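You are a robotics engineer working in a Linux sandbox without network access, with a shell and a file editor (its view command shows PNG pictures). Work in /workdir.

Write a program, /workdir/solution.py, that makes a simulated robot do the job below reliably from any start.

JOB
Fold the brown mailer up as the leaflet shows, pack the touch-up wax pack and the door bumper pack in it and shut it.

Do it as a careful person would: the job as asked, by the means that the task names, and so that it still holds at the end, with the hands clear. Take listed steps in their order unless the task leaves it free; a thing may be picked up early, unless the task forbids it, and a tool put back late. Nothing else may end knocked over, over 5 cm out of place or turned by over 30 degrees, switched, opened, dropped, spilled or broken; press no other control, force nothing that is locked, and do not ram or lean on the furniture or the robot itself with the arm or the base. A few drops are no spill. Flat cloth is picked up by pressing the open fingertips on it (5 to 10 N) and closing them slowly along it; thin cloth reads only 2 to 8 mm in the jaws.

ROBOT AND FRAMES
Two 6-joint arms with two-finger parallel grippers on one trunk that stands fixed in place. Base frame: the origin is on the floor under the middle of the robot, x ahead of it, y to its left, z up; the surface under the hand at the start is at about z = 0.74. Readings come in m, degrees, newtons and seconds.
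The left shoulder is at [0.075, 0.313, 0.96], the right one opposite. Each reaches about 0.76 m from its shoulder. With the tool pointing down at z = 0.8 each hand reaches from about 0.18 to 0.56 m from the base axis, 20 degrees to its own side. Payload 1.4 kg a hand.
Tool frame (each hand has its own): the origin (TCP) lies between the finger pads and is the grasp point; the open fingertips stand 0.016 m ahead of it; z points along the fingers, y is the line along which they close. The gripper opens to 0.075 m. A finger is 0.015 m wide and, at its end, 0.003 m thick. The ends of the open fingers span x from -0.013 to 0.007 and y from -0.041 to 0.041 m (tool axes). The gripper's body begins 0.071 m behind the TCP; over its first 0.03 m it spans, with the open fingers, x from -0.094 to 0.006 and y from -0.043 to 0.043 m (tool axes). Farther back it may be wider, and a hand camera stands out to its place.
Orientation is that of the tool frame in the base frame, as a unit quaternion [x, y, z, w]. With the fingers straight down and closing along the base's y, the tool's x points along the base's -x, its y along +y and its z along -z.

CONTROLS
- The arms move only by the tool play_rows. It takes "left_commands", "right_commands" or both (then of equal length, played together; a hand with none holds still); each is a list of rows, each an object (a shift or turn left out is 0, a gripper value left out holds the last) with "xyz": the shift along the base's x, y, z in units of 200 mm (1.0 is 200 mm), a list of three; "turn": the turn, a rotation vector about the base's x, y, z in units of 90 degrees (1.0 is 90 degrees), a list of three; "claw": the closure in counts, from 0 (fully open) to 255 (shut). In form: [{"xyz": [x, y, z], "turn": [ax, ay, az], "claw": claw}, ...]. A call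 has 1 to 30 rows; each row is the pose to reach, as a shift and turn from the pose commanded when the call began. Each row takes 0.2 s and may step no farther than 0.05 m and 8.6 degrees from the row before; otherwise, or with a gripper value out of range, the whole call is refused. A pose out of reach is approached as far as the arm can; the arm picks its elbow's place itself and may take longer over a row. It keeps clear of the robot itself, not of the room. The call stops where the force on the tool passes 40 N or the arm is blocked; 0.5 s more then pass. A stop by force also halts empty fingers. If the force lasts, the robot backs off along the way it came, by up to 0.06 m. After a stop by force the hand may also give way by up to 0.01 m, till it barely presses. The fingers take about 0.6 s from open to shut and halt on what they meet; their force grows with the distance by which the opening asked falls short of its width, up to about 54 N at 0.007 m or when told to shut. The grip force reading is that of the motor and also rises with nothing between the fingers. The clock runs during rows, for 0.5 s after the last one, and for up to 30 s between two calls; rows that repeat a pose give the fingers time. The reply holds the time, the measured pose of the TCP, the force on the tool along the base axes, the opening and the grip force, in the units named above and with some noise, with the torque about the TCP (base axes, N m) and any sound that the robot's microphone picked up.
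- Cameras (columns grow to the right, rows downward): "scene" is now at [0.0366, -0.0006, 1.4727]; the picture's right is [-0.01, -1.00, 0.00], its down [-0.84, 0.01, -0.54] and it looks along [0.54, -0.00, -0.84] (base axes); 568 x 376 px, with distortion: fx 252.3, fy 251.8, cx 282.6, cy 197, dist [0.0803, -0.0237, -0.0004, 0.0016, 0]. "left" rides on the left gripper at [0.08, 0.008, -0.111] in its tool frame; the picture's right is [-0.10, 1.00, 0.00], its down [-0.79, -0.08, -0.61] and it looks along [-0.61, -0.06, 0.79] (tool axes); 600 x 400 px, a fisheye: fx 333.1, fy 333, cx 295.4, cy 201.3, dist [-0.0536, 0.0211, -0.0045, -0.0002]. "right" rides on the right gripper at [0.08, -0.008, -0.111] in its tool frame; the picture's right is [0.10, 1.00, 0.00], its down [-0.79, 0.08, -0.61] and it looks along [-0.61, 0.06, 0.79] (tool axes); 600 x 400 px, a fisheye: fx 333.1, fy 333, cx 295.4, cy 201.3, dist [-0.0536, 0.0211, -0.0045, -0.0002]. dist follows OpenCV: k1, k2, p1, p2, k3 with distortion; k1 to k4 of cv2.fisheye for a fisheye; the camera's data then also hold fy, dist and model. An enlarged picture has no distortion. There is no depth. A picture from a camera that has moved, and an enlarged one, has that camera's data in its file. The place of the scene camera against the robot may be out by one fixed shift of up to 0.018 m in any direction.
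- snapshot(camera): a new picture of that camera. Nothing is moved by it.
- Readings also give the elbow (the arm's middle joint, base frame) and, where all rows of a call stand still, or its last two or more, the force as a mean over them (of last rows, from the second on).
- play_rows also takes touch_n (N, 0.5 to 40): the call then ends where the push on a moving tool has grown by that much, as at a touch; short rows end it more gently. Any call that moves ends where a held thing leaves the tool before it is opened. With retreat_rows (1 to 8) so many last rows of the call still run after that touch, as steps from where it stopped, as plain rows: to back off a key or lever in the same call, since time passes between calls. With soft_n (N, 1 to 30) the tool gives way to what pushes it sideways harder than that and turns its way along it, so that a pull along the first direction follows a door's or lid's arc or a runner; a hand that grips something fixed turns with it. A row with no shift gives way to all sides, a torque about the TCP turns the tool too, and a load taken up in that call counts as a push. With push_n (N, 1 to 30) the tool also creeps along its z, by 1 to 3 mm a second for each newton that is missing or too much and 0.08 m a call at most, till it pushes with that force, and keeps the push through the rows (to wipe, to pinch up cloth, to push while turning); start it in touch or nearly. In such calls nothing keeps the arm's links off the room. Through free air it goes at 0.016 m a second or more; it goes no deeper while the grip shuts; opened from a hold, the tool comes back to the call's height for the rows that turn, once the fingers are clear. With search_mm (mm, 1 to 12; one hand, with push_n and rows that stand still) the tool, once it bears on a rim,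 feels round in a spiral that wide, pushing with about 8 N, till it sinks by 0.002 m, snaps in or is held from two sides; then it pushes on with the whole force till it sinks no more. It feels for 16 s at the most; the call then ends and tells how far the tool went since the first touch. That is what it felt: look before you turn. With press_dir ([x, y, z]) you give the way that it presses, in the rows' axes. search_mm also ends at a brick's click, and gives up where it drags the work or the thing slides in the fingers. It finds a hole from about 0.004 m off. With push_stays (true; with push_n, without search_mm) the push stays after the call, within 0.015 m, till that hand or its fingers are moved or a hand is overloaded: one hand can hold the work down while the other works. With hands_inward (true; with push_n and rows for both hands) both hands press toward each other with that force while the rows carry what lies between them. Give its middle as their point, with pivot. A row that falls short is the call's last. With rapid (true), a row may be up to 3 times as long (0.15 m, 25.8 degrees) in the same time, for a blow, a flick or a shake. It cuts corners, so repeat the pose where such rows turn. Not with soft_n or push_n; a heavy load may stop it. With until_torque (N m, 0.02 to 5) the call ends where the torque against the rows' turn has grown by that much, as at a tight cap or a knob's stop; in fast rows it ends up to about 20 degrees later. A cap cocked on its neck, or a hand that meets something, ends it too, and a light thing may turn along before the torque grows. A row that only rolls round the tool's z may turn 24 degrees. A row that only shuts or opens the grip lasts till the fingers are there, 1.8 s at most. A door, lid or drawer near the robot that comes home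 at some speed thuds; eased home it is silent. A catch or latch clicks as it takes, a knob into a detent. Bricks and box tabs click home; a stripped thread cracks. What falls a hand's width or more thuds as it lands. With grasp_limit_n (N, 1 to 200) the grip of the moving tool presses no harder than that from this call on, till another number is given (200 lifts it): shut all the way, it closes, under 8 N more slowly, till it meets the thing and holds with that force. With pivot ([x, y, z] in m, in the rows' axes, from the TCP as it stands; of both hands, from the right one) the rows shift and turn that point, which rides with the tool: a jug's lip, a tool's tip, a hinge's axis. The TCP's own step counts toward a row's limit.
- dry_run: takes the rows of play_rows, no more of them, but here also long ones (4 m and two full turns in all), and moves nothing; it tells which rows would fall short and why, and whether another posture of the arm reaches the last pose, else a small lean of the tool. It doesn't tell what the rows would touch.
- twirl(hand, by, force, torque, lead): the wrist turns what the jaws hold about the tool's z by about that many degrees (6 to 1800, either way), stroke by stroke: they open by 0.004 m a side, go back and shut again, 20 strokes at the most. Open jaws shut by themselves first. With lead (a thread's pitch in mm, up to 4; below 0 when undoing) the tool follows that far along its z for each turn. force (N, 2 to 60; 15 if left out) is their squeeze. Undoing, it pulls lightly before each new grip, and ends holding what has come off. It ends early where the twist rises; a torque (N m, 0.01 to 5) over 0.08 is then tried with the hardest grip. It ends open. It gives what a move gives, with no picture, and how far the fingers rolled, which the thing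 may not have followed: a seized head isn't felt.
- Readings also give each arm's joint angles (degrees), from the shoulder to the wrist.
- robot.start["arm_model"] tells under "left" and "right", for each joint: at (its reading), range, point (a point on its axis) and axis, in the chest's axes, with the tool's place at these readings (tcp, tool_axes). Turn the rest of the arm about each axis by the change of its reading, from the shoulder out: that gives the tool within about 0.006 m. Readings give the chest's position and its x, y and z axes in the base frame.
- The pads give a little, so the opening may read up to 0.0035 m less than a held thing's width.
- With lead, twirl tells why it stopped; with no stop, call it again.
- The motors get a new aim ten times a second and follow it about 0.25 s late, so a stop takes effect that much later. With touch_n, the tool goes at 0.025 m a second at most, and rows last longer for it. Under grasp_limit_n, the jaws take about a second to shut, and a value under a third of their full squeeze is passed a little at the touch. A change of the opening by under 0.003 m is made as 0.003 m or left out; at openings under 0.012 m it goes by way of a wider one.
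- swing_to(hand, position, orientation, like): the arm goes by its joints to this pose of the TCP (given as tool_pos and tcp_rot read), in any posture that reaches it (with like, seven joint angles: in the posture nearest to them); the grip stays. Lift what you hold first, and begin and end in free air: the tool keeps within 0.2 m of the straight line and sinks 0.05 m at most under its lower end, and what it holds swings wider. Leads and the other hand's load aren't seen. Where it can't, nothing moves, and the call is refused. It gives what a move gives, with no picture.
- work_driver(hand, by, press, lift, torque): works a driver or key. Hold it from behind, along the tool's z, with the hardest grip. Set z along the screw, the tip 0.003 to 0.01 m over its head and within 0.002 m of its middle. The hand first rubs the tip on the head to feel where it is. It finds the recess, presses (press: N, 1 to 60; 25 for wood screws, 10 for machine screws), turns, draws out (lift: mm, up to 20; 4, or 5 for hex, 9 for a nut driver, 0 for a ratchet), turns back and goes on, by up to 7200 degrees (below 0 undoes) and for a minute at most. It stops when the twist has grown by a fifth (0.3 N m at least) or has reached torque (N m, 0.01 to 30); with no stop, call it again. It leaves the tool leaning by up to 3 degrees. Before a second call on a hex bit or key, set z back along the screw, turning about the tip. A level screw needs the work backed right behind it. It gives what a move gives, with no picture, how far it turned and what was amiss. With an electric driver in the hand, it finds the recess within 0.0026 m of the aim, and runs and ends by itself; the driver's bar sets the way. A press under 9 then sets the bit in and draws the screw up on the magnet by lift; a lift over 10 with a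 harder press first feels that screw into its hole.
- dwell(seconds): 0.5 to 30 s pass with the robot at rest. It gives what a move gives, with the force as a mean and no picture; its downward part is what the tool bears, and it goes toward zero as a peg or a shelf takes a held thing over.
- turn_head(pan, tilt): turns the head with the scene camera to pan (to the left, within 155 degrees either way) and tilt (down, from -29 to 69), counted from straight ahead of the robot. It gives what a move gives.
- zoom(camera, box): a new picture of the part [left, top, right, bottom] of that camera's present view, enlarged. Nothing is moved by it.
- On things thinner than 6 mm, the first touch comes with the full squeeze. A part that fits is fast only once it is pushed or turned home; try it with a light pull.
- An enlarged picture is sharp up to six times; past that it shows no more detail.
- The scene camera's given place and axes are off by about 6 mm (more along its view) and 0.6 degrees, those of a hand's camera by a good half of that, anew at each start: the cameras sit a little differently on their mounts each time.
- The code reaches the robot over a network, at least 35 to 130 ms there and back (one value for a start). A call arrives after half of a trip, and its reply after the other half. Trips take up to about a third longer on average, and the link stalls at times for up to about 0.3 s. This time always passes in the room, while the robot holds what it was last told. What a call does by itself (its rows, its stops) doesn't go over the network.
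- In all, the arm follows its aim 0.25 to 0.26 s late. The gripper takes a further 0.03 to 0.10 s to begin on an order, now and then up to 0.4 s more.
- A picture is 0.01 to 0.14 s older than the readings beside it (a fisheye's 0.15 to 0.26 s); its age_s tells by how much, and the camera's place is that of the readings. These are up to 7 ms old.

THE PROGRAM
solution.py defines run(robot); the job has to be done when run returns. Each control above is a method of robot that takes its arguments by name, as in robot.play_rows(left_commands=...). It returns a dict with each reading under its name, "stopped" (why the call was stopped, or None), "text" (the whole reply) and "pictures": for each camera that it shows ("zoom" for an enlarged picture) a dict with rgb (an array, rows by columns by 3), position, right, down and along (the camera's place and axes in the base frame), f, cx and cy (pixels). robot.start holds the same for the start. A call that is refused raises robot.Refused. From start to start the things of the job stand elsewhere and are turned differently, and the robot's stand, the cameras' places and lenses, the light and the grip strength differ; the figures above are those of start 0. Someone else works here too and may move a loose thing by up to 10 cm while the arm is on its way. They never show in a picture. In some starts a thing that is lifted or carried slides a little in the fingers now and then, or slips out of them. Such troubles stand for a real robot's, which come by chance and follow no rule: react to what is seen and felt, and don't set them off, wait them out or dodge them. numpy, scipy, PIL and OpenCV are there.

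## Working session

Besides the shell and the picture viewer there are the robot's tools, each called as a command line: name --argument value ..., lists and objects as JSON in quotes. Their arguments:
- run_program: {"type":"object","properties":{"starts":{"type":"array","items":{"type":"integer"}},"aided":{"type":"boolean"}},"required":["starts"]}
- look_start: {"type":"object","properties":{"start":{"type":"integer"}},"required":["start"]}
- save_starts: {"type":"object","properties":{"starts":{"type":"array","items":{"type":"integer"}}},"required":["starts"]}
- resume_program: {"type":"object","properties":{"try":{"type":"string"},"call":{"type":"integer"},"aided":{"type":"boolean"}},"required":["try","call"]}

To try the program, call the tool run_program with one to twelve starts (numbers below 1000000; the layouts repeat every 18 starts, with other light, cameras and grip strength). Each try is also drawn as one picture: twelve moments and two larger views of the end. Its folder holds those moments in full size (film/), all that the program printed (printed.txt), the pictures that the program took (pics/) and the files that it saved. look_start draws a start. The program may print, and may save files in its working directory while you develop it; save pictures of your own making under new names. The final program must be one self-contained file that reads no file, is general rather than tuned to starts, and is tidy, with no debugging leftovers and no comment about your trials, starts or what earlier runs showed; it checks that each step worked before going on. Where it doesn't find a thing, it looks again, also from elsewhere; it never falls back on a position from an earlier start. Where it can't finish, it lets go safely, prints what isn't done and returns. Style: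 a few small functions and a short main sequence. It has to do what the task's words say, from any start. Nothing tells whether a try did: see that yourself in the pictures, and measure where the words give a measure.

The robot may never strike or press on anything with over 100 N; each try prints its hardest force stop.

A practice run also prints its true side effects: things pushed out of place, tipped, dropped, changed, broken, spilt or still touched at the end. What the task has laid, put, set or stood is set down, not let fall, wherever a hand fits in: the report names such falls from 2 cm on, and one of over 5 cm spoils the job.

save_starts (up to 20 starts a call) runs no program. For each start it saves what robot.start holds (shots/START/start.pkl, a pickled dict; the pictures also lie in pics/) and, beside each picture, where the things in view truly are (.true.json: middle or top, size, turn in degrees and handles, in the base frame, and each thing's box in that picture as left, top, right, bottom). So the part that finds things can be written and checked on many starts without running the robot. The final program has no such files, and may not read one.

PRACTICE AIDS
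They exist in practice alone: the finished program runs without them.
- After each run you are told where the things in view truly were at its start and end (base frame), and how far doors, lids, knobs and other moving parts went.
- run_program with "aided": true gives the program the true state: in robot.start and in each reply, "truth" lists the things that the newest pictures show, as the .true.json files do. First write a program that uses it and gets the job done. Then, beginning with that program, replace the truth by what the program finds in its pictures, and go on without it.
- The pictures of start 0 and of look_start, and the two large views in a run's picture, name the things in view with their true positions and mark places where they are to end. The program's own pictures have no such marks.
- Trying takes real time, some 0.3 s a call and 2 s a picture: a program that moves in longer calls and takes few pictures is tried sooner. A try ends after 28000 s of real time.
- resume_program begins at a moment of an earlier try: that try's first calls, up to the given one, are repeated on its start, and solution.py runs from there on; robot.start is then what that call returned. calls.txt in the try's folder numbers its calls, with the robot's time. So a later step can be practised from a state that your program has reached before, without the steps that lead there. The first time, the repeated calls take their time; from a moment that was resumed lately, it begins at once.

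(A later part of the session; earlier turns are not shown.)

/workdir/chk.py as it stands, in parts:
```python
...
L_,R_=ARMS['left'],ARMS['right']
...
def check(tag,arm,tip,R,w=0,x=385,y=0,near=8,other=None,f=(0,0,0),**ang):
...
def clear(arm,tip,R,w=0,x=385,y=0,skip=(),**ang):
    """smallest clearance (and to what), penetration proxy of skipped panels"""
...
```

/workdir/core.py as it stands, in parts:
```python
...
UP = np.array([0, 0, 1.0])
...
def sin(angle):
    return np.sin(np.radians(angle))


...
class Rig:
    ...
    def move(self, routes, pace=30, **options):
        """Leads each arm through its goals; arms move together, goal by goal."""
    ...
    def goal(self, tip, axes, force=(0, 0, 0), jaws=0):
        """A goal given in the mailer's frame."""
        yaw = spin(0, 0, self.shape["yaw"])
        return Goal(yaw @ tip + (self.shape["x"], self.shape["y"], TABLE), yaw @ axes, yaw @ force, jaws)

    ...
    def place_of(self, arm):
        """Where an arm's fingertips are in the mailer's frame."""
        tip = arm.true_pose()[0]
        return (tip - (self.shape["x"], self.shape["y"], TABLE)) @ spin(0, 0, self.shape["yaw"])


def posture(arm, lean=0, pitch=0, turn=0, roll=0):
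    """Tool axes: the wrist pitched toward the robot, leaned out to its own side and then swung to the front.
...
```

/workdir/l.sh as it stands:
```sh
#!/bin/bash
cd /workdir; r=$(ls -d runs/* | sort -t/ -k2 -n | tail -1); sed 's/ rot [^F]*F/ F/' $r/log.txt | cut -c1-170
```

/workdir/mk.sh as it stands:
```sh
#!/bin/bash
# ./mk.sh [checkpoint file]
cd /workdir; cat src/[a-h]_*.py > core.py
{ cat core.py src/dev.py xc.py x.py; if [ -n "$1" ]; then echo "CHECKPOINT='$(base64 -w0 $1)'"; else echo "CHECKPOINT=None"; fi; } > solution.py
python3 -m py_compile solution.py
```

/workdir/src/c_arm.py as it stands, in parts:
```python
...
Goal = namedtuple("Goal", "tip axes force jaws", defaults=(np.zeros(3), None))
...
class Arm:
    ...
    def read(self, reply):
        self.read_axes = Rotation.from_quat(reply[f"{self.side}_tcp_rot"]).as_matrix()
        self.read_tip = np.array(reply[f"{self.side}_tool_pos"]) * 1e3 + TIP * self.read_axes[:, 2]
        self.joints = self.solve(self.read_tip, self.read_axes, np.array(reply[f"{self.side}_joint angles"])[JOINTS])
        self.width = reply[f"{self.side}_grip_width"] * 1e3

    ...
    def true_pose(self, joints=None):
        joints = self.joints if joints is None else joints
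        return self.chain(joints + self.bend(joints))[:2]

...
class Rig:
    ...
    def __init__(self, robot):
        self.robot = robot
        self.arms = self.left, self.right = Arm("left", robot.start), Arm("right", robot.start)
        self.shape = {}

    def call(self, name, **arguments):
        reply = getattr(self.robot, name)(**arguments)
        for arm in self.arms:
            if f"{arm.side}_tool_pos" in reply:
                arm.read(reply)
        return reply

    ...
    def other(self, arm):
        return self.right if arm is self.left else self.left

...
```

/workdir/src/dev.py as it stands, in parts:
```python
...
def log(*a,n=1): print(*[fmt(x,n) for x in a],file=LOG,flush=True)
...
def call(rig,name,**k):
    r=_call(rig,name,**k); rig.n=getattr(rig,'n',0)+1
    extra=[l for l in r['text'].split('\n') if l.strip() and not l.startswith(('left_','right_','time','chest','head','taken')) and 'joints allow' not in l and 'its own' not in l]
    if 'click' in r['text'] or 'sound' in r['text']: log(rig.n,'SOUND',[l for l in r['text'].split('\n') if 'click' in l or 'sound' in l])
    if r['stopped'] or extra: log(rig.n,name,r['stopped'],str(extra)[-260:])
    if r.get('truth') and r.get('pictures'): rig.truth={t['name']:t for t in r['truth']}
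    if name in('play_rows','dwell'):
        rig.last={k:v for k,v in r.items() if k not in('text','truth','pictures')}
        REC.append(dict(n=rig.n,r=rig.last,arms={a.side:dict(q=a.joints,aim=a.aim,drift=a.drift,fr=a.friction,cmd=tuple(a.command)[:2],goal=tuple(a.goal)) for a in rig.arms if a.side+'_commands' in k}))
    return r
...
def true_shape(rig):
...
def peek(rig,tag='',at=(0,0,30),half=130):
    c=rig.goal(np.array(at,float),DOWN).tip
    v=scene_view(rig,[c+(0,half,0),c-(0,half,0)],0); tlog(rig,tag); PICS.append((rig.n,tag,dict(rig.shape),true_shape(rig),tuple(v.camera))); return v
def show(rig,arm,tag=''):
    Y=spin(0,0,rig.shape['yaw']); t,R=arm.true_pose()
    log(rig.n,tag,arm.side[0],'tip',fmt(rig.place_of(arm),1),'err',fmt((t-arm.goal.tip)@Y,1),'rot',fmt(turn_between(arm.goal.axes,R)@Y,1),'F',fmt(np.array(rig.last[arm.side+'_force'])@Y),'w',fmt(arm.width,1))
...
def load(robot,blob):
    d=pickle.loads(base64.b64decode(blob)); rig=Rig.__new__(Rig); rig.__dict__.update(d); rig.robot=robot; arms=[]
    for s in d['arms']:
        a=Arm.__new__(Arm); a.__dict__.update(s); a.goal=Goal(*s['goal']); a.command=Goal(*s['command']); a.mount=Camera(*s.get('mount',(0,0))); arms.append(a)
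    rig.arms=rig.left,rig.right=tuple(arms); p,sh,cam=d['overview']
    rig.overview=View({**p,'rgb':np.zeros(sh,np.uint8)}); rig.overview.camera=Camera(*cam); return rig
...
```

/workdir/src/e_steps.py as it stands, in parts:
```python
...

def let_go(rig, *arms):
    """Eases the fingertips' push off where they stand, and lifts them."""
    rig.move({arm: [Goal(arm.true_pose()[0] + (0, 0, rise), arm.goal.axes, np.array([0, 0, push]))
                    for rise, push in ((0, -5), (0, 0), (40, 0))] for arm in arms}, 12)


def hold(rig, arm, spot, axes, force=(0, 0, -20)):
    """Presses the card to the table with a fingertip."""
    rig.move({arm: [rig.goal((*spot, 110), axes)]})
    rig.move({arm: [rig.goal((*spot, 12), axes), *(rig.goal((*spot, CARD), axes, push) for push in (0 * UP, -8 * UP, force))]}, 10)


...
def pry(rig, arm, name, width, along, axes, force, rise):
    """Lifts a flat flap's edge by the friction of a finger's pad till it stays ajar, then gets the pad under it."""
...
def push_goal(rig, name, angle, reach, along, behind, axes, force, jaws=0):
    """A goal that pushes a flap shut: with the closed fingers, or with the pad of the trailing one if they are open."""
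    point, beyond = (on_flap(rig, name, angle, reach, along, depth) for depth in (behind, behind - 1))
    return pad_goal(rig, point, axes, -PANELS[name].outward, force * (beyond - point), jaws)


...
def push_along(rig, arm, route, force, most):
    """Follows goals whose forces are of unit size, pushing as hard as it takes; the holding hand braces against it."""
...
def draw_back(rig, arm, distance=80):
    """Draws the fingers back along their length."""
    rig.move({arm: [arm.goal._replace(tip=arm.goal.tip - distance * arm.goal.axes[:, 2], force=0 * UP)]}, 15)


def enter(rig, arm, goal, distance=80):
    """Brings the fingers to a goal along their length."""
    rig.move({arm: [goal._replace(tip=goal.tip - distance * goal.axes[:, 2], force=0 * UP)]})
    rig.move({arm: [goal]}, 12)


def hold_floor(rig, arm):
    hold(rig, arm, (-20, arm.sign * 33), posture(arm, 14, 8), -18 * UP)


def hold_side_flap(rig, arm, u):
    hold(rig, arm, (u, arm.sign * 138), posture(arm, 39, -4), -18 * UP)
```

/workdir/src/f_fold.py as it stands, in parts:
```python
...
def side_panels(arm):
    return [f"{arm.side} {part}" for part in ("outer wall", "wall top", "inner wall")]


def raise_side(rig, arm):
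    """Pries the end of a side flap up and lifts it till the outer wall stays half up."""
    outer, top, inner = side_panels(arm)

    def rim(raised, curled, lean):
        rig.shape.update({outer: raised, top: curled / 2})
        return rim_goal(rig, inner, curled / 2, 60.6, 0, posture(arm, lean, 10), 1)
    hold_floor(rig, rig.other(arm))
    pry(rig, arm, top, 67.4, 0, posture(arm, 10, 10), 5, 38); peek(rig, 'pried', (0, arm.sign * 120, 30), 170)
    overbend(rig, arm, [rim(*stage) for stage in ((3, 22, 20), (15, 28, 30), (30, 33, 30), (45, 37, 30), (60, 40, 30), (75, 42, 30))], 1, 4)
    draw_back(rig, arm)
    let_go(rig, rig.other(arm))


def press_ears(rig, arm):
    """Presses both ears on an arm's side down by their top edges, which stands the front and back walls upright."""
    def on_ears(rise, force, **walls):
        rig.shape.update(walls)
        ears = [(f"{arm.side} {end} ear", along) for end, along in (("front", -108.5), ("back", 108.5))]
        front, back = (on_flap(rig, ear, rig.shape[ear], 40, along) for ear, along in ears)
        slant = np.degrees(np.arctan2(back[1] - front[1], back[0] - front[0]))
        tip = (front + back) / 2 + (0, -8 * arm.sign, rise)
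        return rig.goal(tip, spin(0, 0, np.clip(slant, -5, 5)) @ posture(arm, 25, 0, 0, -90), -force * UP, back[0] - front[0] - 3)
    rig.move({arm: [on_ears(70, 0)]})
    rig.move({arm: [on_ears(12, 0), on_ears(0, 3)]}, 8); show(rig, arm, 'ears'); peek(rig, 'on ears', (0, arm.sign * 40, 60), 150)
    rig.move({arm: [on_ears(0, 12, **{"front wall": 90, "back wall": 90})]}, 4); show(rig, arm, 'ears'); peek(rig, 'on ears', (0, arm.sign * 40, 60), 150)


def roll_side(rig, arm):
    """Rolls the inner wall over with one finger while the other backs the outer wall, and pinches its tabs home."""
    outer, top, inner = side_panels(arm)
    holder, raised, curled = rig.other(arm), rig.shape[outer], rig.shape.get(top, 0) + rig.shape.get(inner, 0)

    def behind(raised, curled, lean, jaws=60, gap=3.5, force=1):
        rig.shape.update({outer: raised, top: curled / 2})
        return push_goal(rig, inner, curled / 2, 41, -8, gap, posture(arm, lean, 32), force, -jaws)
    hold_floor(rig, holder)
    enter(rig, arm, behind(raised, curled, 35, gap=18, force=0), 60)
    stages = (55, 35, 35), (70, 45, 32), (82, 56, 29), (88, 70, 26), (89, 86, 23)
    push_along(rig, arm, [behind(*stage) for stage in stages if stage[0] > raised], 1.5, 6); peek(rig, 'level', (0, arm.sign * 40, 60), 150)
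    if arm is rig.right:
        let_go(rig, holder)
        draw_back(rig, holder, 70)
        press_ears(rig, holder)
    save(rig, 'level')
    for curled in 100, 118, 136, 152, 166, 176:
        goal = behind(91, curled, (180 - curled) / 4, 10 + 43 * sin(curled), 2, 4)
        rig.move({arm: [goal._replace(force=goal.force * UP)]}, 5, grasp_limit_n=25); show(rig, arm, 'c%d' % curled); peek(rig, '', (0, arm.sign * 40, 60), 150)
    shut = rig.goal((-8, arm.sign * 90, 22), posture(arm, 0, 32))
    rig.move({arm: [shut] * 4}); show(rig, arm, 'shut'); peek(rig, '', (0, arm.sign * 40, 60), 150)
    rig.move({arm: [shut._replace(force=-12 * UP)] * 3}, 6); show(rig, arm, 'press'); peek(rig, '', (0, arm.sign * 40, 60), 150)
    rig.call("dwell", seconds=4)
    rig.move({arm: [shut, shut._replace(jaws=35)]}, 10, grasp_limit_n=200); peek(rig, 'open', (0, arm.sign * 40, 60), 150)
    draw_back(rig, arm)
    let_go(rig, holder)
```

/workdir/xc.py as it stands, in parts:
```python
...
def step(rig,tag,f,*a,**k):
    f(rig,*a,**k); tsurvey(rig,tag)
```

resume_program --try "051_start11" --call 329 --aided true

```text
start 11: the program ran to its end; ended at 632 s after 20 calls; force stops 0; side effects: care box right side is still touched; care box right inner is still touched; picture: runs/052_start11/film.png
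truly, at the start (base frame, m): brown mailer middle [0.404, -0.057, 0.741], turned -54.0 degrees; touch-up wax pack middle [0.473, 0.249, 0.749], turned 162.0 degrees; brown mailer inside top [0.407, -0.055, 0.743], turned -54.0 degrees; door bumper pack middle [0.513, -0.408, 0.749], turned 157.0 degrees; black bar pull middle [0.531, 0.65, 0.825], turned -95.0 degrees; cabinet hinge carton middle [0.37, 0.73, 0.832], turned 180.0 degrees; brown mailer right front ear middle [0.402, -0.201, 0.741], turned to -0.0 degrees (shut 90.0, open 0.0); brown mailer left lid wing middle [0.482, 0.131, 0.741], turned to 0.0 degrees (shut 90.0, open 0.0); brown mailer left inner wall middle [0.289, 0.099, 0.741], turned to 0.0 degrees (shut 90.0, open 0.0)
truly, at the end (base frame, m): brown mailer middle [0.399, 0.002, 0.786], turned -85.0 degrees; touch-up wax pack middle [0.481, 0.261, 0.749], turned 155.0 degrees; brown mailer inside top [0.403, 0.002, 0.784], turned -85.0 degrees; door bumper pack middle [0.513, -0.408, 0.749], turned 157.0 degrees; brown mailer right front ear middle [0.4, -0.086, 0.84], turned to 88.7 degrees (shut 90.0, open 0.0); brown mailer right inner wall middle [0.434, -0.062, 0.825], turned to 77.5 degrees (shut 90.0, open 0.0); brown mailer right wall top middle [0.448, -0.086, 0.841], turned to 56.6 degrees (shut 90.0, open 0.0); brown mailer right outer wall middle [0.427, -0.09, 0.815], turned to 86.3 degrees (shut 90.0, open 0.0); brown mailer right back ear middle [0.455, -0.084, 0.793], turned to 88.7 degrees (shut 90.0, open 0.0); brown mailer front wall middle [0.372, 0.003, 0.849], turned to 81.5 degrees (shut 90.0, open 0.0); brown mailer right lid wing middle [0.531, -0.087, 0.841], turned to 30.1 degrees (shut 90.0, open 0.0);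 brown mailer back wall middle [0.466, 0.007, 0.77], turned to 81.4 degrees (shut 90.0, open 0.0); brown mailer lid middle [0.53, 0.015, 0.826], turned to -0.5 degrees (shut 90.0, open 0.0); brown mailer left front ear middle [0.385, 0.098, 0.829], turned to 80.7 degrees (shut 90.0, open 0.0); brown mailer left back ear middle [0.44, 0.099, 0.782], turned to 83.2 degrees (shut 90.0, open 0.0); brown mailer tuck flap middle [0.593, 0.023, 0.88], turned to 0.0 degrees (shut 90.0, open 0.0)
truly, parts that move: brown mailer right front ear turns from 90 (shut) to 0 (open) degrees: -0 at the start, -0 to 118 on the way, 88.7 at the end; brown mailer left lid wing turns from 90 (shut) to 0 (open) degrees: 0 at the start, 0 to 0.5 on the way, 0.5 at the end; brown mailer left inner wall turns from 90 (shut) to 0 (open) degrees: 0 at the start, 0 to 0 on the way, 0 at the end; brown mailer right inner wall turns from 90 (shut) to 0 (open) degrees: 4.3 at the start, 4.3 to 111 on the way, 77.5 at the end; brown mailer right wall top turns from 90 (shut) to 0 (open) degrees: 5.6 at the start, 5.6 to 88.7 on the way, 56.6 at the end; brown mailer left wall top turns from 90 (shut) to 0 (open) degrees: 0.3 at the start, 0.3 to 0.3 on the way, 0.3 at the end; brown mailer left front ear turns from 90 (shut) to 0 (open) degrees: 77.6 at the start, 77.6 to 81.6 on the way, 80.7 at the end; brown mailer right outer wall turns from 90 (shut) to 0 (open) degrees: 46.4 at the start, 46.4 to 95.7 on the way, 86.3 at the end
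```

```bash
cd /workdir; ./l.sh
```

```text
331 touch r tip -3.3 -91.3 70.4 err -3.3 -2.3 2.4 F -1 0 9 w 0.0
332  TRUE 426 16 4  F=84.7 B=82.8 lfe=81 rfe=90 lbe=84 rbe=90 ro=89.8 rt=69.6 ri=109.0 rw=32
333 10 r tip -4.8 -90.5 68.2 err -4.8 -1.5 1.2 F 0 2 16 w 0.0
334  TRUE 426 16 4  F=84.7 B=82.8 lfe=81 rfe=90 lbe=84 rbe=90 ro=89.8 rt=69.7 ri=108.8 rw=32
335 20 r tip -10.6 -91.8 61.8 err -10.6 -2.8 -5.2 F -3 -0 23 w 0.0
336  TRUE 426 16 4  F=84.7 B=82.8 lfe=81 rfe=90 lbe=84 rbe=90 ro=89.8 rt=69.9 ri=108.6 rw=32
337 28 r tip -13.9 -90.4 57.0 err -13.9 -1.4 -10.0 F 1 -0 28 w 0.0
338  TRUE 426 16 4  F=84.7 B=82.8 lfe=81 rfe=90 lbe=84 rbe=90 ro=89.8 rt=70.0 ri=108.5 rw=32
339 off r tip -1.6 -90.3 88.1 err -1.6 -1.3 -1.9 F -0 -1 -4 w 0.0
340  TRUE 426 16 4  F=84.7 B=82.8 lfe=81 rfe=90 lbe=84 rbe=90 ro=89.8 rt=69.6 ri=108.8 rw=32
CHECKPOINT pressed call 340
341 in r tip -0.6 -89.8 11.9 err -0.6 -0.8 -0.1 F -0 -0 3 w 35.0
342  TRUE 426 16 4  F=84.7 B=82.8 lfe=81 rfe=90 lbe=84 rbe=90 ro=89.8 rt=69.6 ri=108.8 rw=30
343 pinch r tip -0.8 -89.2 11.7 err -0.8 -0.2 -0.3 F 0 1 2 w 8.4
344  TRUE 426 18 4  F=84.7 B=82.7 lfe=81 rfe=90 lbe=84 rbe=90 ro=90.2 rt=69.0 ri=111.0 rw=30
345 down r tip -5.5 -88.8 6.7 err -5.5 0.2 -5.3 F 2 2 14 w 8.4
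346  TRUE 426 18 4  F=84.7 B=82.7 lfe=81 rfe=90 lbe=84 rbe=90 ro=90.1 rt=69.1 ri=111.0 rw=30
348 up r tip -3.0 -90.9 96.2 err -3.0 -1.9 -3.8 F -2 -3 -4 w 34.8
349  TRUE 399 2 5 tilt 40 z 786.0 F=81.5 B=81.4 lfe=81 rfe=89 lbe=83 rbe=89 ro=86.3 rt=56.7 ri=77.5 rw=30
```

```bash
cd /workdir
cat > x.py <<'E'
FINE=('F','B','ro','rt','ri')
def experiment(rig):
    rig.shape['back wall']=83; arm=rig.right
    def st(tag,*g,pace=8,**k): rig.move({arm:list(g)},pace,**k); show(rig,arm,tag+' g%.0f'%rig.last['right_gripper_force']); peek(rig,'',(0,-60,50),110)
    ax=posture(arm,0,32,0)
    top=lambda h,f,j=0: rig.goal((0,-89,h),ax,-f*UP,j)
    rig.move({arm:[top(130,0,35)]})
    st('in',top(90,0,35),top(30,0,35))
    st('pinch',*[top(30,0,0)]*5,grasp_limit_n=30)
    st('down',top(30,10,0))
    st('lim15',top(28,18,0),grasp_limit_n=15)
    st('lim10',top(26,18,0),top(24,18,0),grasp_limit_n=10)
    st('lim6',top(22,18,0),top(20,18,0),grasp_limit_n=6)
    st('lim4',top(18,18,0),top(16,18,0),grasp_limit_n=4)
    st('ease',top(16,3,0))
    st('open',top(16,0,35),top(16,0,35),grasp_limit_n=200)
E
./mk.sh runs/051_start11/ck_rroll.pkl
```

```text
(no output)
```

resume_program --try "051_start11" --call 329 --aided true

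```text
start 11: the program ran to its end; ended at 618 s after 19 calls; force stops 0; side effects: care box right inner is still touched; picture: runs/053_start11/film.png
truly, at the start (base frame, m): brown mailer middle [0.404, -0.057, 0.741], turned -54.0 degrees; touch-up wax pack middle [0.473, 0.249, 0.749], turned 162.0 degrees; brown mailer inside top [0.407, -0.055, 0.743], turned -54.0 degrees; door bumper pack middle [0.513, -0.408, 0.749], turned 157.0 degrees; black bar pull middle [0.531, 0.65, 0.825], turned -95.0 degrees; cabinet hinge carton middle [0.37, 0.73, 0.832], turned 180.0 degrees; brown mailer right front ear middle [0.402, -0.201, 0.741], turned to -0.0 degrees (shut 90.0, open 0.0); brown mailer left lid wing middle [0.482, 0.131, 0.741], turned to 0.0 degrees (shut 90.0, open 0.0); brown mailer left inner wall middle [0.289, 0.099, 0.741], turned to 0.0 degrees (shut 90.0, open 0.0)
truly, at the end (base frame, m): brown mailer middle [0.428, 0.009, 0.741], turned -85.0 degrees; touch-up wax pack middle [0.481, 0.26, 0.749], turned 156.0 degrees; brown mailer inside top [0.432, 0.009, 0.743], turned -85.0 degrees; door bumper pack middle [0.513, -0.408, 0.749], turned 157.0 degrees; brown mailer right inner wall middle [0.435, -0.066, 0.78], turned to 88.0 degrees (shut 90.0, open 0.0); brown mailer right outer wall middle [0.437, -0.085, 0.773], turned to 88.3 degrees (shut 90.0, open 0.0); brown mailer right front ear middle [0.402, -0.084, 0.774], turned to 89.4 degrees (shut 90.0, open 0.0); brown mailer right wall top middle [0.437, -0.083, 0.806], turned to 66.9 degrees (shut 90.0, open 0.0); brown mailer right back ear middle [0.472, -0.078, 0.775], turned to 89.2 degrees (shut 90.0, open 0.0); brown mailer front wall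 middle [0.369, 0.003, 0.773], turned to 83.7 degrees (shut 90.0, open 0.0); brown mailer back wall middle [0.489, 0.014, 0.773], turned to 82.4 degrees (shut 90.0, open 0.0); brown mailer right lid wing middle [0.498, -0.087, 0.86], turned to 31.8 degrees (shut 90.0, open 0.0); brown mailer lid middle [0.5, 0.015, 0.858], turned to -0.4 degrees (shut 90.0, open 0.0); brown mailer left front ear middle [0.384, 0.099, 0.774], turned to 80.7 degrees (shut 90.0, open 0.0); brown mailer left back ear middle [0.455, 0.104, 0.775], turned to 83.5 degrees (shut 90.0, open 0.0); brown mailer tuck flap middle [0.512, 0.017, 0.94], turned to 0.0 degrees (shut 90.0, open 0.0)
truly, parts that move: brown mailer right front ear turns from 90 (shut) to 0 (open) degrees: -0 at the start, -0 to 89.9 on the way, 89.4 at the end; brown mailer left lid wing turns from 90 (shut) to 0 (open) degrees: 0 at the start, 0 to 0.5 on the way, 0.5 at the end; brown mailer left inner wall turns from 90 (shut) to 0 (open) degrees: 0 at the start, 0 to 0 on the way, 0 at the end; brown mailer left wall top turns from 90 (shut) to 0 (open) degrees: 0.3 at the start, 0.3 to 0.3 on the way, 0.3 at the end; brown mailer left front ear turns from 90 (shut) to 0 (open) degrees: 80.7 at the start, 80.7 to 80.7 on the way, 80.7 at the end; brown mailer left outer wall turns from 90 (shut) to 0 (open) degrees: 0 at the start, 0 to 0 on the way, 0 at the end; brown mailer right wall top turns from 90 (shut) to 0 (open) degrees: 69.5 at the start, 66.9 to 69.6 on the way, 66.9 at the end; brown mailer right lid wing turns from 90 (shut) to 0 (open) degrees: 31.9 at the start, 31.8 to 31.9 on the way, 31.8 at the end
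```

```bash
cd /workdir; ./l.sh
```

```text
331 in g0 r tip -1.6 -90.0 29.5 err -1.6 -1.0 -0.5 F -2 -1 1 w 35.5
332  TRUE 426 16 4  F=84.7 B=82.8 lfe=81 rfe=90 lbe=84 rbe=90 ro=89.8 rt=69.5 ri=109.1 rw=32
333 pinch g37 r tip -2.2 -90.2 27.7 err -2.2 -1.2 -2.3 F -2 -3 2 w 8.6
334  TRUE 426 16 4  F=84.7 B=82.5 lfe=81 rfe=90 lbe=84 rbe=90 ro=90.2 rt=69.3 ri=110.7 rw=32
335 down g36 r tip -5.4 -88.9 24.6 err -5.4 0.1 -5.4 F 1 -1 12 w 8.6
336  TRUE 426 16 4  F=84.7 B=82.5 lfe=81 rfe=90 lbe=84 rbe=90 ro=90.1 rt=69.4 ri=110.6 rw=32
337 lim15 g37 r tip -7.7 -89.1 21.7 err -7.7 -0.1 -6.3 F -1 -0 18 w 8.6
338  TRUE 426 16 4  F=84.7 B=82.5 lfe=81 rfe=90 lbe=84 rbe=90 ro=90.1 rt=69.6 ri=110.5 rw=32
339 lim10 g37 r tip -8.1 -89.7 21.1 err -8.1 -0.7 -2.9 F -2 -1 21 w 8.6
340  TRUE 426 16 4  F=84.7 B=82.5 lfe=81 rfe=90 lbe=84 rbe=90 ro=90.1 rt=69.6 ri=110.5 rw=32
341 lim6 g37 r tip -8.6 -89.5 20.2 err -8.6 -0.5 0.2 F -3 -2 24 w 8.6
342  TRUE 426 16 4  F=84.7 B=82.5 lfe=81 rfe=90 lbe=84 rbe=90 ro=90.2 rt=69.6 ri=110.5 rw=32
343 lim4 g37 r tip -9.7 -90.4 17.8 err -9.7 -1.4 1.8 F -3 -1 26 w 8.6
344  TRUE 426 16 4  F=84.7 B=82.5 lfe=81 rfe=90 lbe=84 rbe=90 ro=90.2 rt=69.6 ri=110.4 rw=32
345 ease g37 r tip -2.6 -90.8 25.2 err -2.6 -1.8 9.2 F -3 -2 15 w 8.6
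346  TRUE 426 16 4  F=84.7 B=82.5 lfe=81 rfe=90 lbe=84 rbe=90 ro=90.3 rt=69.6 ri=110.4 rw=32
347 open g0 r tip 2.6 -87.8 21.8 err 2.6 1.2 5.8 F -2 -1 4 w 34.6
348  TRUE 428 9 5  F=83.7 B=82.4 lfe=81 rfe=89 lbe=84 rbe=89 ro=88.3 rt=66.9 ri=88.0 rw=32
```

```bash
cd /workdir
cat > x.py <<'E'
FINE=('F','B','ro','rt','ri')
def experiment(rig):
    rig.shape['back wall']=83; arm=rig.right
    def st(tag,*g,pace=8,**k): rig.move({arm:list(g)},pace,**k); show(rig,arm,tag+' g%.0f'%rig.last['right_gripper_force']); peek(rig,'',(0,-60,50),110)
    ax=posture(arm,0,32,0)
    top=lambda h,f,j=0: rig.goal((0,-89,h),ax,-f*UP,j)
    rig.move({arm:[top(130,0,35)]})
    st('in',top(90,0,35),top(32,0,35))
    for lim in 10,6,15:
        st('pinch%d'%lim,*[top(32,0,0)]*5,grasp_limit_n=lim)
        st('down10',top(30,10,0))
        st('down20',top(26,20,0))
        st('down26',top(20,24,0))
        h=rig.place_of(arm)[2]
        st('ease',top(h+4,0,0))
        st('open',top(h+4,0,18),top(h+4,0,18),top(32,0,18))
        if true_shape(rig).get('right wall top',0)>78: break
    st('wide',top(32,0,35),top(32,0,35))
E
./mk.sh runs/051_start11/ck_rroll.pkl
```

```text
(no output)
```

resume_program --try "051_start11" --call 329 --aided true

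```text
start 11: the program ran to its end; ended at 619 s after 17 calls; force stops 0; side effects: care box right dust is still touched; picture: runs/054_start11/film.png
truly, at the start (base frame, m): brown mailer middle [0.404, -0.057, 0.741], turned -54.0 degrees; touch-up wax pack middle [0.473, 0.249, 0.749], turned 162.0 degrees; brown mailer inside top [0.407, -0.055, 0.743], turned -54.0 degrees; door bumper pack middle [0.513, -0.408, 0.749], turned 157.0 degrees; black bar pull middle [0.531, 0.65, 0.825], turned -95.0 degrees; cabinet hinge carton middle [0.37, 0.73, 0.832], turned 180.0 degrees; brown mailer right front ear middle [0.402, -0.201, 0.741], turned to -0.0 degrees (shut 90.0, open 0.0); brown mailer left lid wing middle [0.482, 0.131, 0.741], turned to 0.0 degrees (shut 90.0, open 0.0); brown mailer left inner wall middle [0.289, 0.099, 0.741], turned to 0.0 degrees (shut 90.0, open 0.0)
truly, at the end (base frame, m): brown mailer middle [0.43, 0.018, 0.742], turned -85.0 degrees; touch-up wax pack middle [0.482, 0.262, 0.749], turned 155.0 degrees; brown mailer inside top [0.434, 0.018, 0.743], turned -85.0 degrees; door bumper pack middle [0.513, -0.408, 0.749], turned 157.0 degrees; brown mailer right inner wall middle [0.438, -0.068, 0.775], turned to 99.7 degrees (shut 90.0, open 0.0); brown mailer right outer wall middle [0.439, -0.075, 0.773], turned to 89.6 degrees (shut 90.0, open 0.0); brown mailer right front ear middle [0.406, -0.075, 0.773], turned to 89.5 degrees (shut 90.0, open 0.0); brown mailer right wall top middle [0.438, -0.072, 0.805], turned to 79.5 degrees (shut 90.0, open 0.0); brown mailer right back ear middle [0.471, -0.069, 0.773], turned to 89.5 degrees (shut 90.0, open 0.0); brown mailer front wall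 middle [0.373, 0.012, 0.773], turned to 87.6 degrees (shut 90.0, open 0.0); brown mailer right lid wing middle [0.491, -0.08, 0.86], turned to 27.9 degrees (shut 90.0, open 0.0); brown mailer back wall middle [0.488, 0.023, 0.773], turned to 87.5 degrees (shut 90.0, open 0.0); brown mailer lid middle [0.492, 0.023, 0.859], turned to -0.5 degrees (shut 90.0, open 0.0); brown mailer left front ear middle [0.389, 0.108, 0.773], turned to 80.7 degrees (shut 90.0, open 0.0); brown mailer left back ear middle [0.454, 0.113, 0.773], turned to 83.3 degrees (shut 90.0, open 0.0); brown mailer tuck flap middle [0.496, 0.024, 0.942], turned to 0.0 degrees (shut 90.0, open 0.0)
truly, parts that move: brown mailer right front ear turns from 90 (shut) to 0 (open) degrees: -0 at the start, -0 to 89.8 on the way, 89.5 at the end; brown mailer left lid wing turns from 90 (shut) to 0 (open) degrees: 0 at the start, 0 to 0.5 on the way, 0.5 at the end; brown mailer left inner wall turns from 90 (shut) to 0 (open) degrees: 0 at the start, 0 to 0 on the way, 0 at the end; brown mailer left wall top turns from 90 (shut) to 0 (open) degrees: 0.3 at the start, 0.3 to 0.3 on the way, 0.3 at the end; brown mailer left front ear turns from 90 (shut) to 0 (open) degrees: 80.7 at the start, 80.7 to 80.7 on the way, 80.7 at the end; brown mailer left outer wall turns from 90 (shut) to 0 (open) degrees: 0 at the start, 0 to 0 on the way, 0 at the end; brown mailer right wall top turns from 90 (shut) to 0 (open) degrees: 69.5 at the start, 69.1 to 80.2 on the way, 79.5 at the end; brown mailer right lid wing turns from 90 (shut) to 0 (open) degrees: 31.9 at the start, 27.9 to 31.9 on the way, 27.9 at the end
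```

```bash
cd /workdir; ./l.sh | sed 's/lfe.*rbe=[0-9]*//'
```

```text
331 in g0 r tip -1.8 -89.5 31.0 err -1.8 -0.5 -1.0 F -1 -1 2 w 35.5
332  TRUE 426 16 4  F=84.7 B=82.8  ro=89.8 rt=69.5 ri=109.1 rw=32
333 pinch10 g12 r tip -2.0 -90.2 29.2 err -2.0 -1.2 -2.8 F -2 -3 1 w 8.9
334  TRUE 426 16 4  F=84.7 B=82.8  ro=90.1 rt=69.1 ri=110.9 rw=32
335 down10 g11 r tip -4.6 -89.2 26.1 err -4.6 -0.2 -3.9 F 2 1 11 w 8.9
336  TRUE 426 16 4  F=84.7 B=82.8  ro=90.0 rt=69.3 ri=110.7 rw=32
337 down20 g12 r tip -14.6 -91.5 7.8 err -14.6 -2.5 -18.2 F 2 2 13 w 9.1
338  TRUE 424 15 4  F=84.7 B=83.1  ro=90.2 rt=78.9 ri=101.5 rw=32
339 SOUND heard: click, click
339 play_rows None ['heard: click, click']
339 down26 g12 r tip -19.2 -92.3 0.7 err -19.2 -3.3 -19.3 F 3 2 18 w 9.1
340  TRUE 423 14 4  F=86.3 B=84.6  ro=90.3 rt=80.2 ri=100.1 rw=32
341 ease g11 r tip -2.2 -89.3 9.0 err -2.2 -0.3 4.3 F -2 -1 5 w 9.1
342  TRUE 430 19 5 tilt 1 z 743.0 F=87.5 B=87.2  ro=89.7 rt=80.2 ri=100.2 rw=30
343 open g0 r tip -1.8 -89.4 30.0 err -1.8 -0.4 -2.0 F 0 -2 -3 w 18.2
344  TRUE 430 19 5  F=87.6 B=87.5  ro=89.6 rt=79.5 ri=99.7 rw=30
345 wide g0 r tip -1.6 -89.6 30.0 err -1.6 -0.6 -2.0 F 0 -1 -3 w 35.2
346  TRUE 430 18 5  F=87.6 B=87.5  ro=89.6 rt=79.5 ri=99.7 rw=28
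```

```bash
cd /workdir
cat > t.py <<'E'
from chk import *
base=dict(F=87,B=87,lfe=84,lbe=84,rfe=90,rbe=90,rw=32,ro=90,rt=80,ri=100)
for u,p in (-20,8),(-12,18),(-10,22),(-6,25):
    check('hold %d'%p,R_,(u,-33,3),posture(R_,14,p),0,x=412,f=(0,0,-18),other=(L_,(-8,78,62),posture(L_,23,32),60),**base)
for p in 10,20,28:
  for tip,lean,lo in ((0,160,86),30,30),((0,107,112),30,60),((0,79,115),30,75):
    check('raise p%d'%p,L_,tip,posture(L_,lean,p),26,x=412,**{**base,'lo':lo,'lt':20,'li':20})
E
python3 t.py
```

```text
hold 8     [-20 -33   3] | floor:tip0, L:fin0 m50 rail0, T:m50, rw:fin2 rail0, OTHER rail-fin- 64 | low 75 j3 60 
hold 18    [-12 -33   3] | floor:fin7 tip0, L:fin6, T:m50, rw:fin6 rail0, ro:rail6, rt:rail5, ri:rail7, OTHER rail-fin- 63 | low 71 j3 69 
hold 22    [-10 -33   3] | floor:fin6 tip0, T:m52, rfe:rail7, rw:rail3, ro:rail4, rt:rail3, ri:rail4, OTHER rail-fin- 63 | low 69 j3 73 
hold 25    [ -6 -33   3] | floor:fin5 tip0, rfe:rail5, rw:rail4, ro:rail2, rt:rail1, ri:rail2, OTHER rail-fin- 63 | low 63 j3 75 
raise p10  [  0 160  86] | li:fin+4 tip+2 | low 138 j5 60 
raise p10  [  0 107 112] | li:fin+4 tip+0 | low 164 j4 59 
raise p10  [  0  79 115] | li:fin+5 tip+0 | low 167 j4 59 
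raise p20  [  0 160  86] | li:fin+4 tip+2 | low 134 j5 63 
raise p20  [  0 107 112] | li:fin+3 tip+0 | low 160 j5 67 
raise p20  [  0  79 115] | li:fin+4 tip+0 | low 163 j5 70 
raise p28  [  0 160  86] | li:fin+3 tip+2 | low 129 j5 67 
raise p28  [  0 107 112] | li:fin+2 tip+0 | low 155 j5 72 
raise p28  [  0  79 115] | li:fin+3 tip+0 | low 158 j5 75 
```

```bash
cd /workdir; cat > t.py <<'E'
from chk import *
import itertools
base=dict(F=87,B=88,lfe=84,lbe=84,rfe=90,rbe=90,rw=32,ro=90,rt=80,ri=100)
res=[]
for u,v,lean,p,turn,roll in itertools.product((-25,-12,0),(10,25,40),(0,10,20,30,40),(0,10,20,30),(0,20,40),(0,45,90)):
    R=posture(R_,lean,p,turn,roll)
    ax=R[:,2]
    if ax[2]>-.75: continue
    c=clear(R_,(u,-v,3),R,0,x=412,skip=('floor',),**base)
    if c[0]>7: res.append((round(c[0],1),c[1],u,v,lean,p,turn,roll))
for r in sorted(res,reverse=True)[:14]:
    print(r); _,_,u,v,lean,p,turn,roll=r
    check('',R_,(u,-v,3),posture(R_,lean,p,turn,roll),0,x=412,near=0,f=(0,0,-18),other=(L_,(-8,72,45),posture(L_,18,32),52),**base)
E
time python3 t.py
```

```text
(np.float64(13.7), 'F:fin', 0, 25, 0, 30, 0, 0)
           [  0 -25   3] | OTHER m5-m5 9 | low 57 j3 66 
(np.float64(13.7), 'F:fin', 0, 10, 0, 30, 0, 0)
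           [  0 -10   3] | OTHER m5-m5 0 | low 57 j3 62 
(np.float64(11.8), 'ri:rail', 0, 40, 0, 30, 0, 0)
           [  0 -40   3] | OTHER m5-m5 21 | low 57 j5 69 
(np.float64(11.2), 'F:rail', 0, 40, 10, 30, 40, 45)
           [  0 -40   3] | OTHER m5-rail 1 | low 54 j3 55 
(np.float64(11.2), 'F:rail', 0, 25, 10, 30, 40, 45)
           [  0 -25   3] | OTHER m5-rail 1 | low 54 j3 51 
(np.float64(11.2), 'F:rail', 0, 10, 10, 30, 40, 45)
           [  0 -10   3] | OTHER wrist-fin- 0 | low 54 j3 46 
(np.float64(10.4), 'lfe:fin', -12, 10, 0, 10, 0, 90)
           [-12 -10   3] | OTHER fin-fin- 0 | low 81 j3 42 
(np.float64(10.1), 'F:rail', 0, 10, 10, 30, 0, 0)
           [  0 -10   3] | OTHER m5-m5 22 | low 53 j3 71 
(np.float64(9.9), 'L:fin', 0, 40, 20, 20, 40, 45)
           [  0 -40   3] | OTHER m5-m5 25 | low 62 j3 68 
(np.float64(9.9), 'L:fin', 0, 25, 20, 20, 40, 45)
           [  0 -25   3] | OTHER m5-m5 13 | low 62 j3 65 
(np.float64(9.9), 'L:fin', 0, 10, 20, 20, 40, 45)
           [  0 -10   3] | OTHER m5-m5 3 | low 62 j3 62 
(np.float64(9.2), 'L:rail', 0, 40, 0, 30, 20, 0)
           [  0 -40   3] | OTHER m5-rail 3 | low 57 j6 59 
(np.float64(9.2), 'L:rail', 0, 25, 0, 30, 20, 0)
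           [  0 -25   3] | OTHER m5-rail 2 | low 57 j6 57 
(np.float64(9.2), 'L:rail', 0, 10, 0, 30, 20, 0)
           [  0 -10   3] | OTHER rail-fin- 0 | low 57 j3 54 
real	0m9.063s
user	0m8.945s
sys	0m0.304s
```

```bash
cd /workdir; python3 - <<'E'
s=open('src/e_steps.py').read()
a=s.index('def let_go'); b=s.index('def hold(')
s=s[:a]+'''def let_go(rig, *arms):
    """Eases the fingertips' push off where they stand, opens them if they pinch, and draws them back."""
    def route(arm):
        tip, axes, jaws = arm.true_pose()[0], arm.goal.axes, 35 * (arm.width > 5)
        return [Goal(tip, axes, -5 * UP), Goal(tip, axes), *[Goal(tip, axes, jaws=jaws)] * 3, Goal(tip - 90 * axes[:, 2], axes)]
    rig.move({arm: route(arm) for arm in arms}, 12)


'''+s[b:]
s=s.replace('''def hold_side_flap''','''def wall_grip(rig, arm, height, press=0, jaws=0):
    """A goal with the fingers on either side of a side wall."""
    return rig.goal((-8, arm.sign * 90, height), posture(arm, 0, 35), -press * UP, jaws)


def hold_wall(rig, arm):
    enter(rig, arm, wall_grip(rig, arm, 30, jaws=35))
    rig.move({arm: [wall_grip(rig, arm, 30, press) for press in (0, 0, 0, 0, 0, 16)]}, 8, grasp_limit_n=40)


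def hold_side_flap''')
open('src/e_steps.py','w').write(s)
s=open('src/c_arm.py').read()
s=s.replace('''        self.shape = {}
''','''        self.shape, self.clicks = {}, 0
''').replace('''        for arm in self.arms:
            if f"{arm.side}_tool_pos" in reply:''','''        self.clicks += reply["text"].count("click")
        for arm in self.arms:
            if f"{arm.side}_tool_pos" in reply:''')
open('src/c_arm.py','w').write(s)
s=open('src/dev.py').read()
s=s.replace("rig.__dict__.update(d);","rig.clicks=0; rig.__dict__.update(d);")
s=s.replace("""    if 'click' in r['text'] or 'sound' in r['text']: log(rig.n,'SOUND',[l for l in r['text'].split('\\n') if 'click' in l or 'sound' in l])
""","")
open('src/dev.py','w').write(s)
s=open('src/f_fold.py').read()
s=s.replace('''    hold_floor(rig, rig.other(arm))
    pry(rig, arm, top''','''    (hold_floor if arm is rig.right else hold_wall)(rig, rig.other(arm))
    pry(rig, arm, top''')
s=s.replace('''; show(rig, arm, 'ears'); peek(rig, 'on ears', (0, arm.sign * 40, 60), 150)''','')
a=s.index('def roll_side')
s=s[:a]+'''def click_tabs(rig, arm):
    """Pinches the double wall lightly and slides down it, which drags the tabs into their slots."""
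    rig.clicks = 0
    for squeeze in 10, 8, 12, 7:
        rig.move({arm: [wall_grip(rig, arm, 36)] * 6}, grasp_limit_n=squeeze)
        for height, press in (32, 10), (28, 15), (22, 18), (16, 20), (10, 22), (4, 22):
            rig.move({arm: [wall_grip(rig, arm, height, press)] * 3}, 8); show(rig, arm, 'slide')
            if rig.clicks or rig.place_of(arm)[2] < 4:
                break
        height = rig.place_of(arm)[2] + 4
        rig.move({arm: [wall_grip(rig, arm, height, 4), *[wall_grip(rig, arm, height, 0, 20)] * 3, wall_grip(rig, arm, 36, 0, 20)]}, 8)
        if rig.clicks:
            break
    rig.move({arm: [wall_grip(rig, arm, 36, 0, 35)] * 2}, grasp_limit_n=200)


def roll_side(rig, arm):
    """Rolls the inner wall over with one finger while the other backs the outer wall."""
    outer, top, inner = side_panels(arm)
    holder, raised, curled = rig.other(arm), rig.shape[outer], rig.shape.get(top, 0) + rig.shape.get(inner, 0)

    def behind(raised, curled, lean, jaws=60, reach=41, gap=3.5, force=1):
        rig.shape.update({outer: raised, top: curled / 2})
        return push_goal(rig, inner, curled / 2, reach, -8, gap, posture(arm, lean, 35), force, -jaws)
    (hold_floor if arm is rig.right else hold_wall)(rig, holder)
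    enter(rig, arm, behind(raised, curled, 35, gap=18, force=0), 60)
    stages = (55, 35, 35), (70, 45, 32), (82, 56, 29), (88, 70, 26), (89, 86, 23)
    push_along(rig, arm, [behind(*stage) for stage in stages if stage[0] > raised], 1.5, 6); peek(rig, 'level', (0, arm.sign * 40, 60), 150)
    if arm is rig.right:
        let_go(rig, holder)
        press_ears(rig, holder); peek(rig, 'ears', (0, arm.sign * 40, 60), 150)
    route = [behind(91, curled, (180 - curled) / 4, 11 + 43 * sin(curled), 41 - max(0, curled - 136) / 4, 2, 3)
             for curled in (100, 118, 136, 152, 166, 176)]
    rig.move({arm: [goal._replace(force=goal.force * UP) for goal in route]}, 4, grasp_limit_n=25); show(rig, arm, 'rolled'); peek(rig, '', (0, arm.sign * 40, 60), 150)
    click_tabs(rig, arm)
    draw_back(rig, arm)
    let_go(rig, holder)
'''
open('src/f_fold.py','w').write(s)
E
cat > x.py <<'E'
def experiment(rig):
    rig.shape['back wall']=73; rig.shape['left back ear']=84
    step(rig,'rroll',roll_side,rig.right); rig.shape['back wall']=87
    step(rig,'lside',raise_side,rig.left)
    step(rig,'lroll',roll_side,rig.left)
E
./mk.sh runs/048_start11/ck_rside.pkl
```

```text
(no output)
```

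resume_program --try "048_start11" --call 286 --aided true

```text
start 11: the program ran to its end; ended at 589 s after 24 calls; force stops 1, the hardest at 40 N; side effects: care box is still touched; care box left back ear is still touched; picture: runs/055_start11/film.png
truly, at the start (base frame, m): brown mailer middle [0.404, -0.057, 0.741], turned -54.0 degrees; touch-up wax pack middle [0.473, 0.249, 0.749], turned 162.0 degrees; brown mailer inside top [0.407, -0.055, 0.743], turned -54.0 degrees; door bumper pack middle [0.513, -0.408, 0.749], turned 157.0 degrees; black bar pull middle [0.531, 0.65, 0.825], turned -95.0 degrees; cabinet hinge carton middle [0.37, 0.73, 0.832], turned 180.0 degrees; brown mailer right front ear middle [0.402, -0.201, 0.741], turned to -0.0 degrees (shut 90.0, open 0.0); brown mailer left lid wing middle [0.482, 0.131, 0.741], turned to 0.0 degrees (shut 90.0, open 0.0); brown mailer left inner wall middle [0.289, 0.099, 0.741], turned to 0.0 degrees (shut 90.0, open 0.0)
truly, at the end (base frame, m): brown mailer middle [0.425, 0.014, 0.741], turned -87.0 degrees; touch-up wax pack middle [0.481, 0.26, 0.749], turned 156.0 degrees; brown mailer inside top [0.429, 0.015, 0.743], turned -87.0 degrees; door bumper pack middle [0.513, -0.408, 0.749], turned 157.0 degrees; brown mailer right front ear middle [0.396, -0.077, 0.773], turned to 89.5 degrees (shut 90.0, open 0.0); brown mailer right outer wall middle [0.429, -0.079, 0.773], turned to 89.7 degrees (shut 90.0, open 0.0); brown mailer right inner wall middle [0.429, -0.072, 0.775], turned to 104.8 degrees (shut 90.0, open 0.0); brown mailer right wall top middle [0.429, -0.076, 0.805], turned to 74.3 degrees (shut 90.0, open 0.0); brown mailer left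 front ear middle [0.387, 0.106, 0.773], turned to 81.4 degrees (shut 90.0, open 0.0); brown mailer left back ear middle [0.456, 0.109, 0.775], turned to 83.6 degrees (shut 90.0, open 0.0); brown mailer right back ear middle [0.465, -0.074, 0.775], turned to 89.5 degrees (shut 90.0, open 0.0); brown mailer left outer wall middle [0.419, 0.139, 0.742], turned to 0.4 degrees (shut 90.0, open 0.0); brown mailer left lid wing middle [0.492, 0.123, 0.859], turned to 0.5 degrees (shut 90.0, open 0.0); brown mailer left wall top middle [0.418, 0.174, 0.742], turned to 0.3 degrees (shut 90.0, open 0.0); brown mailer front wall middle [0.366, 0.012, 0.773], turned to 86.1 degrees (shut 90.0, open 0.0); brown mailer back wall middle [0.485, 0.017, 0.773], turned to 82.8 degrees (shut 90.0, open 0.0)
truly, parts that move: brown mailer right front ear turns from 90 (shut) to 0 (open) degrees: -0 at the start, -0 to 118.3 on the way, 89.5 at the end; brown mailer left lid wing turns from 90 (shut) to 0 (open) degrees: 0 at the start, 0 to 0.5 on the way, 0.5 at the end; brown mailer left inner wall turns from 90 (shut) to 0 (open) degrees: 0 at the start, 0 to 0 on the way, 0 at the end; brown mailer right inner wall turns from 90 (shut) to 0 (open) degrees: 4.3 at the start, 4.3 to 109.8 on the way, 104.8 at the end; brown mailer right wall top turns from 90 (shut) to 0 (open) degrees: 5.6 at the start, 5.6 to 76.9 on the way, 74.3 at the end; brown mailer left wall top turns from 90 (shut) to 0 (open) degrees: 0.3 at the start, 0.3 to 0.3 on the way, 0.3 at the end; brown mailer left front ear turns from 90 (shut) to 0 (open) degrees: 77.6 at the start, 77.6 to 81.5 on the way, 81.4 at the end; brown mailer right outer wall turns from 90 (shut) to 0 (open) degrees: 46.4 at the start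, 46.4 to 95.8 on the way, 89.7 at the end
```

```bash
cd /workdir; ./l.sh; python3 tools.py last 5 270 '0:'
```

```text
291 f1.0 r tip -9.6 -156.5 83.5 err -1.6 3.1 0.0 F 0 -1 -3 w 60.4
292 f1.1 r tip -9.5 -125.6 88.1 err -1.5 0.2 -2.2 F 1 -1 -2 w 60.4
293 f1.8 r tip -7.6 -103.3 83.3 err 0.4 -5.5 -2.6 F -3 -5 3 w 60.4
294 f1.9 r tip -7.7 -89.1 72.2 err 0.3 -7.1 -3.6 F -4 -5 2 w 60.4
295 f1.9 r tip -7.3 -85.3 62.9 err 0.7 -8.5 -2.0 F -4 -5 4 w 60.4
296 level TRUE 426 15 4  F=76 B=73 lfe=78 rfe=118 lbe=84 rbe=113 ro=96 rt=60 ri=22 rw=32
301 ears TRUE 426 16 4  F=86 B=82 lfe=81 rfe=98 lbe=85 rbe=94 ro=91 rt=69 ri=17 rw=32
302 rolled r tip -9.3 -86.2 32.5 err -1.3 2.5 -1.2 F -2 -3 0 w 15.6
303  TRUE 426 16 4  F=86 B=82 lfe=81 rfe=89 lbe=85 rbe=89 ro=89 rt=77 ri=93 rw=32
305 slide r tip -13.1 -85.8 28.3 err -5.1 4.2 -3.7 F 2 2 10 w 15.2
306 slide r tip -26.1 -90.9 8.5 err -18.1 -0.9 -19.5 F 2 2 10 w 8.7
307 slide r tip -27.2 -89.8 6.9 err -19.2 0.2 -15.1 F 0 0 15 w 9.1
308 slide r tip -29.6 -91.2 4.3 err -21.6 -1.2 -11.7 F -1 0 22 w 9.1
309 slide r tip -31.7 -92.3 -0.8 err -23.7 -2.3 -10.8 F -0 0 26 w 9.1
310 play_rows stopped in row 8 (right hand): the force on the tool passed its limit at 40 N (the readings are from after the stop); the commanded pose is now the measured
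 in roll_side
    click_tabs(rig, arm)
    ~~~~~~~~~~^^^^^^^^^^
  File "solution.py", line 947, in click_tabs
    rig.move({arm: [wall_grip(rig, arm, height, 4), *[wall_grip(rig, arm, height, 0, 20)] * 3, wall_grip(rig, arm, 36, 0, 20)]}, 8)
    ~~~~~~~~^^^^^^^^^^^^^^^^^^^^^^^^^^^^^^^^^^^^^^^^^^^^^^^^^^^^^^^^^^^^^^^^^^^^^^^^^^^^^^^^^^^^^^^^^^^^^^^^^^^^^^^^^^^^^^^^^^^^^^^
  File "solution.py", line 458, in move
    raise Trouble(f"a move was cut short ({reply['stopped'] or 'out of reach'})")
<run_path>.Trouble: a move was cut short (stopped in row 8 (right hand): the force on the tool passed its limit at 40 N (the readings are from after the stop); the comman

runs/055_start11 4
```

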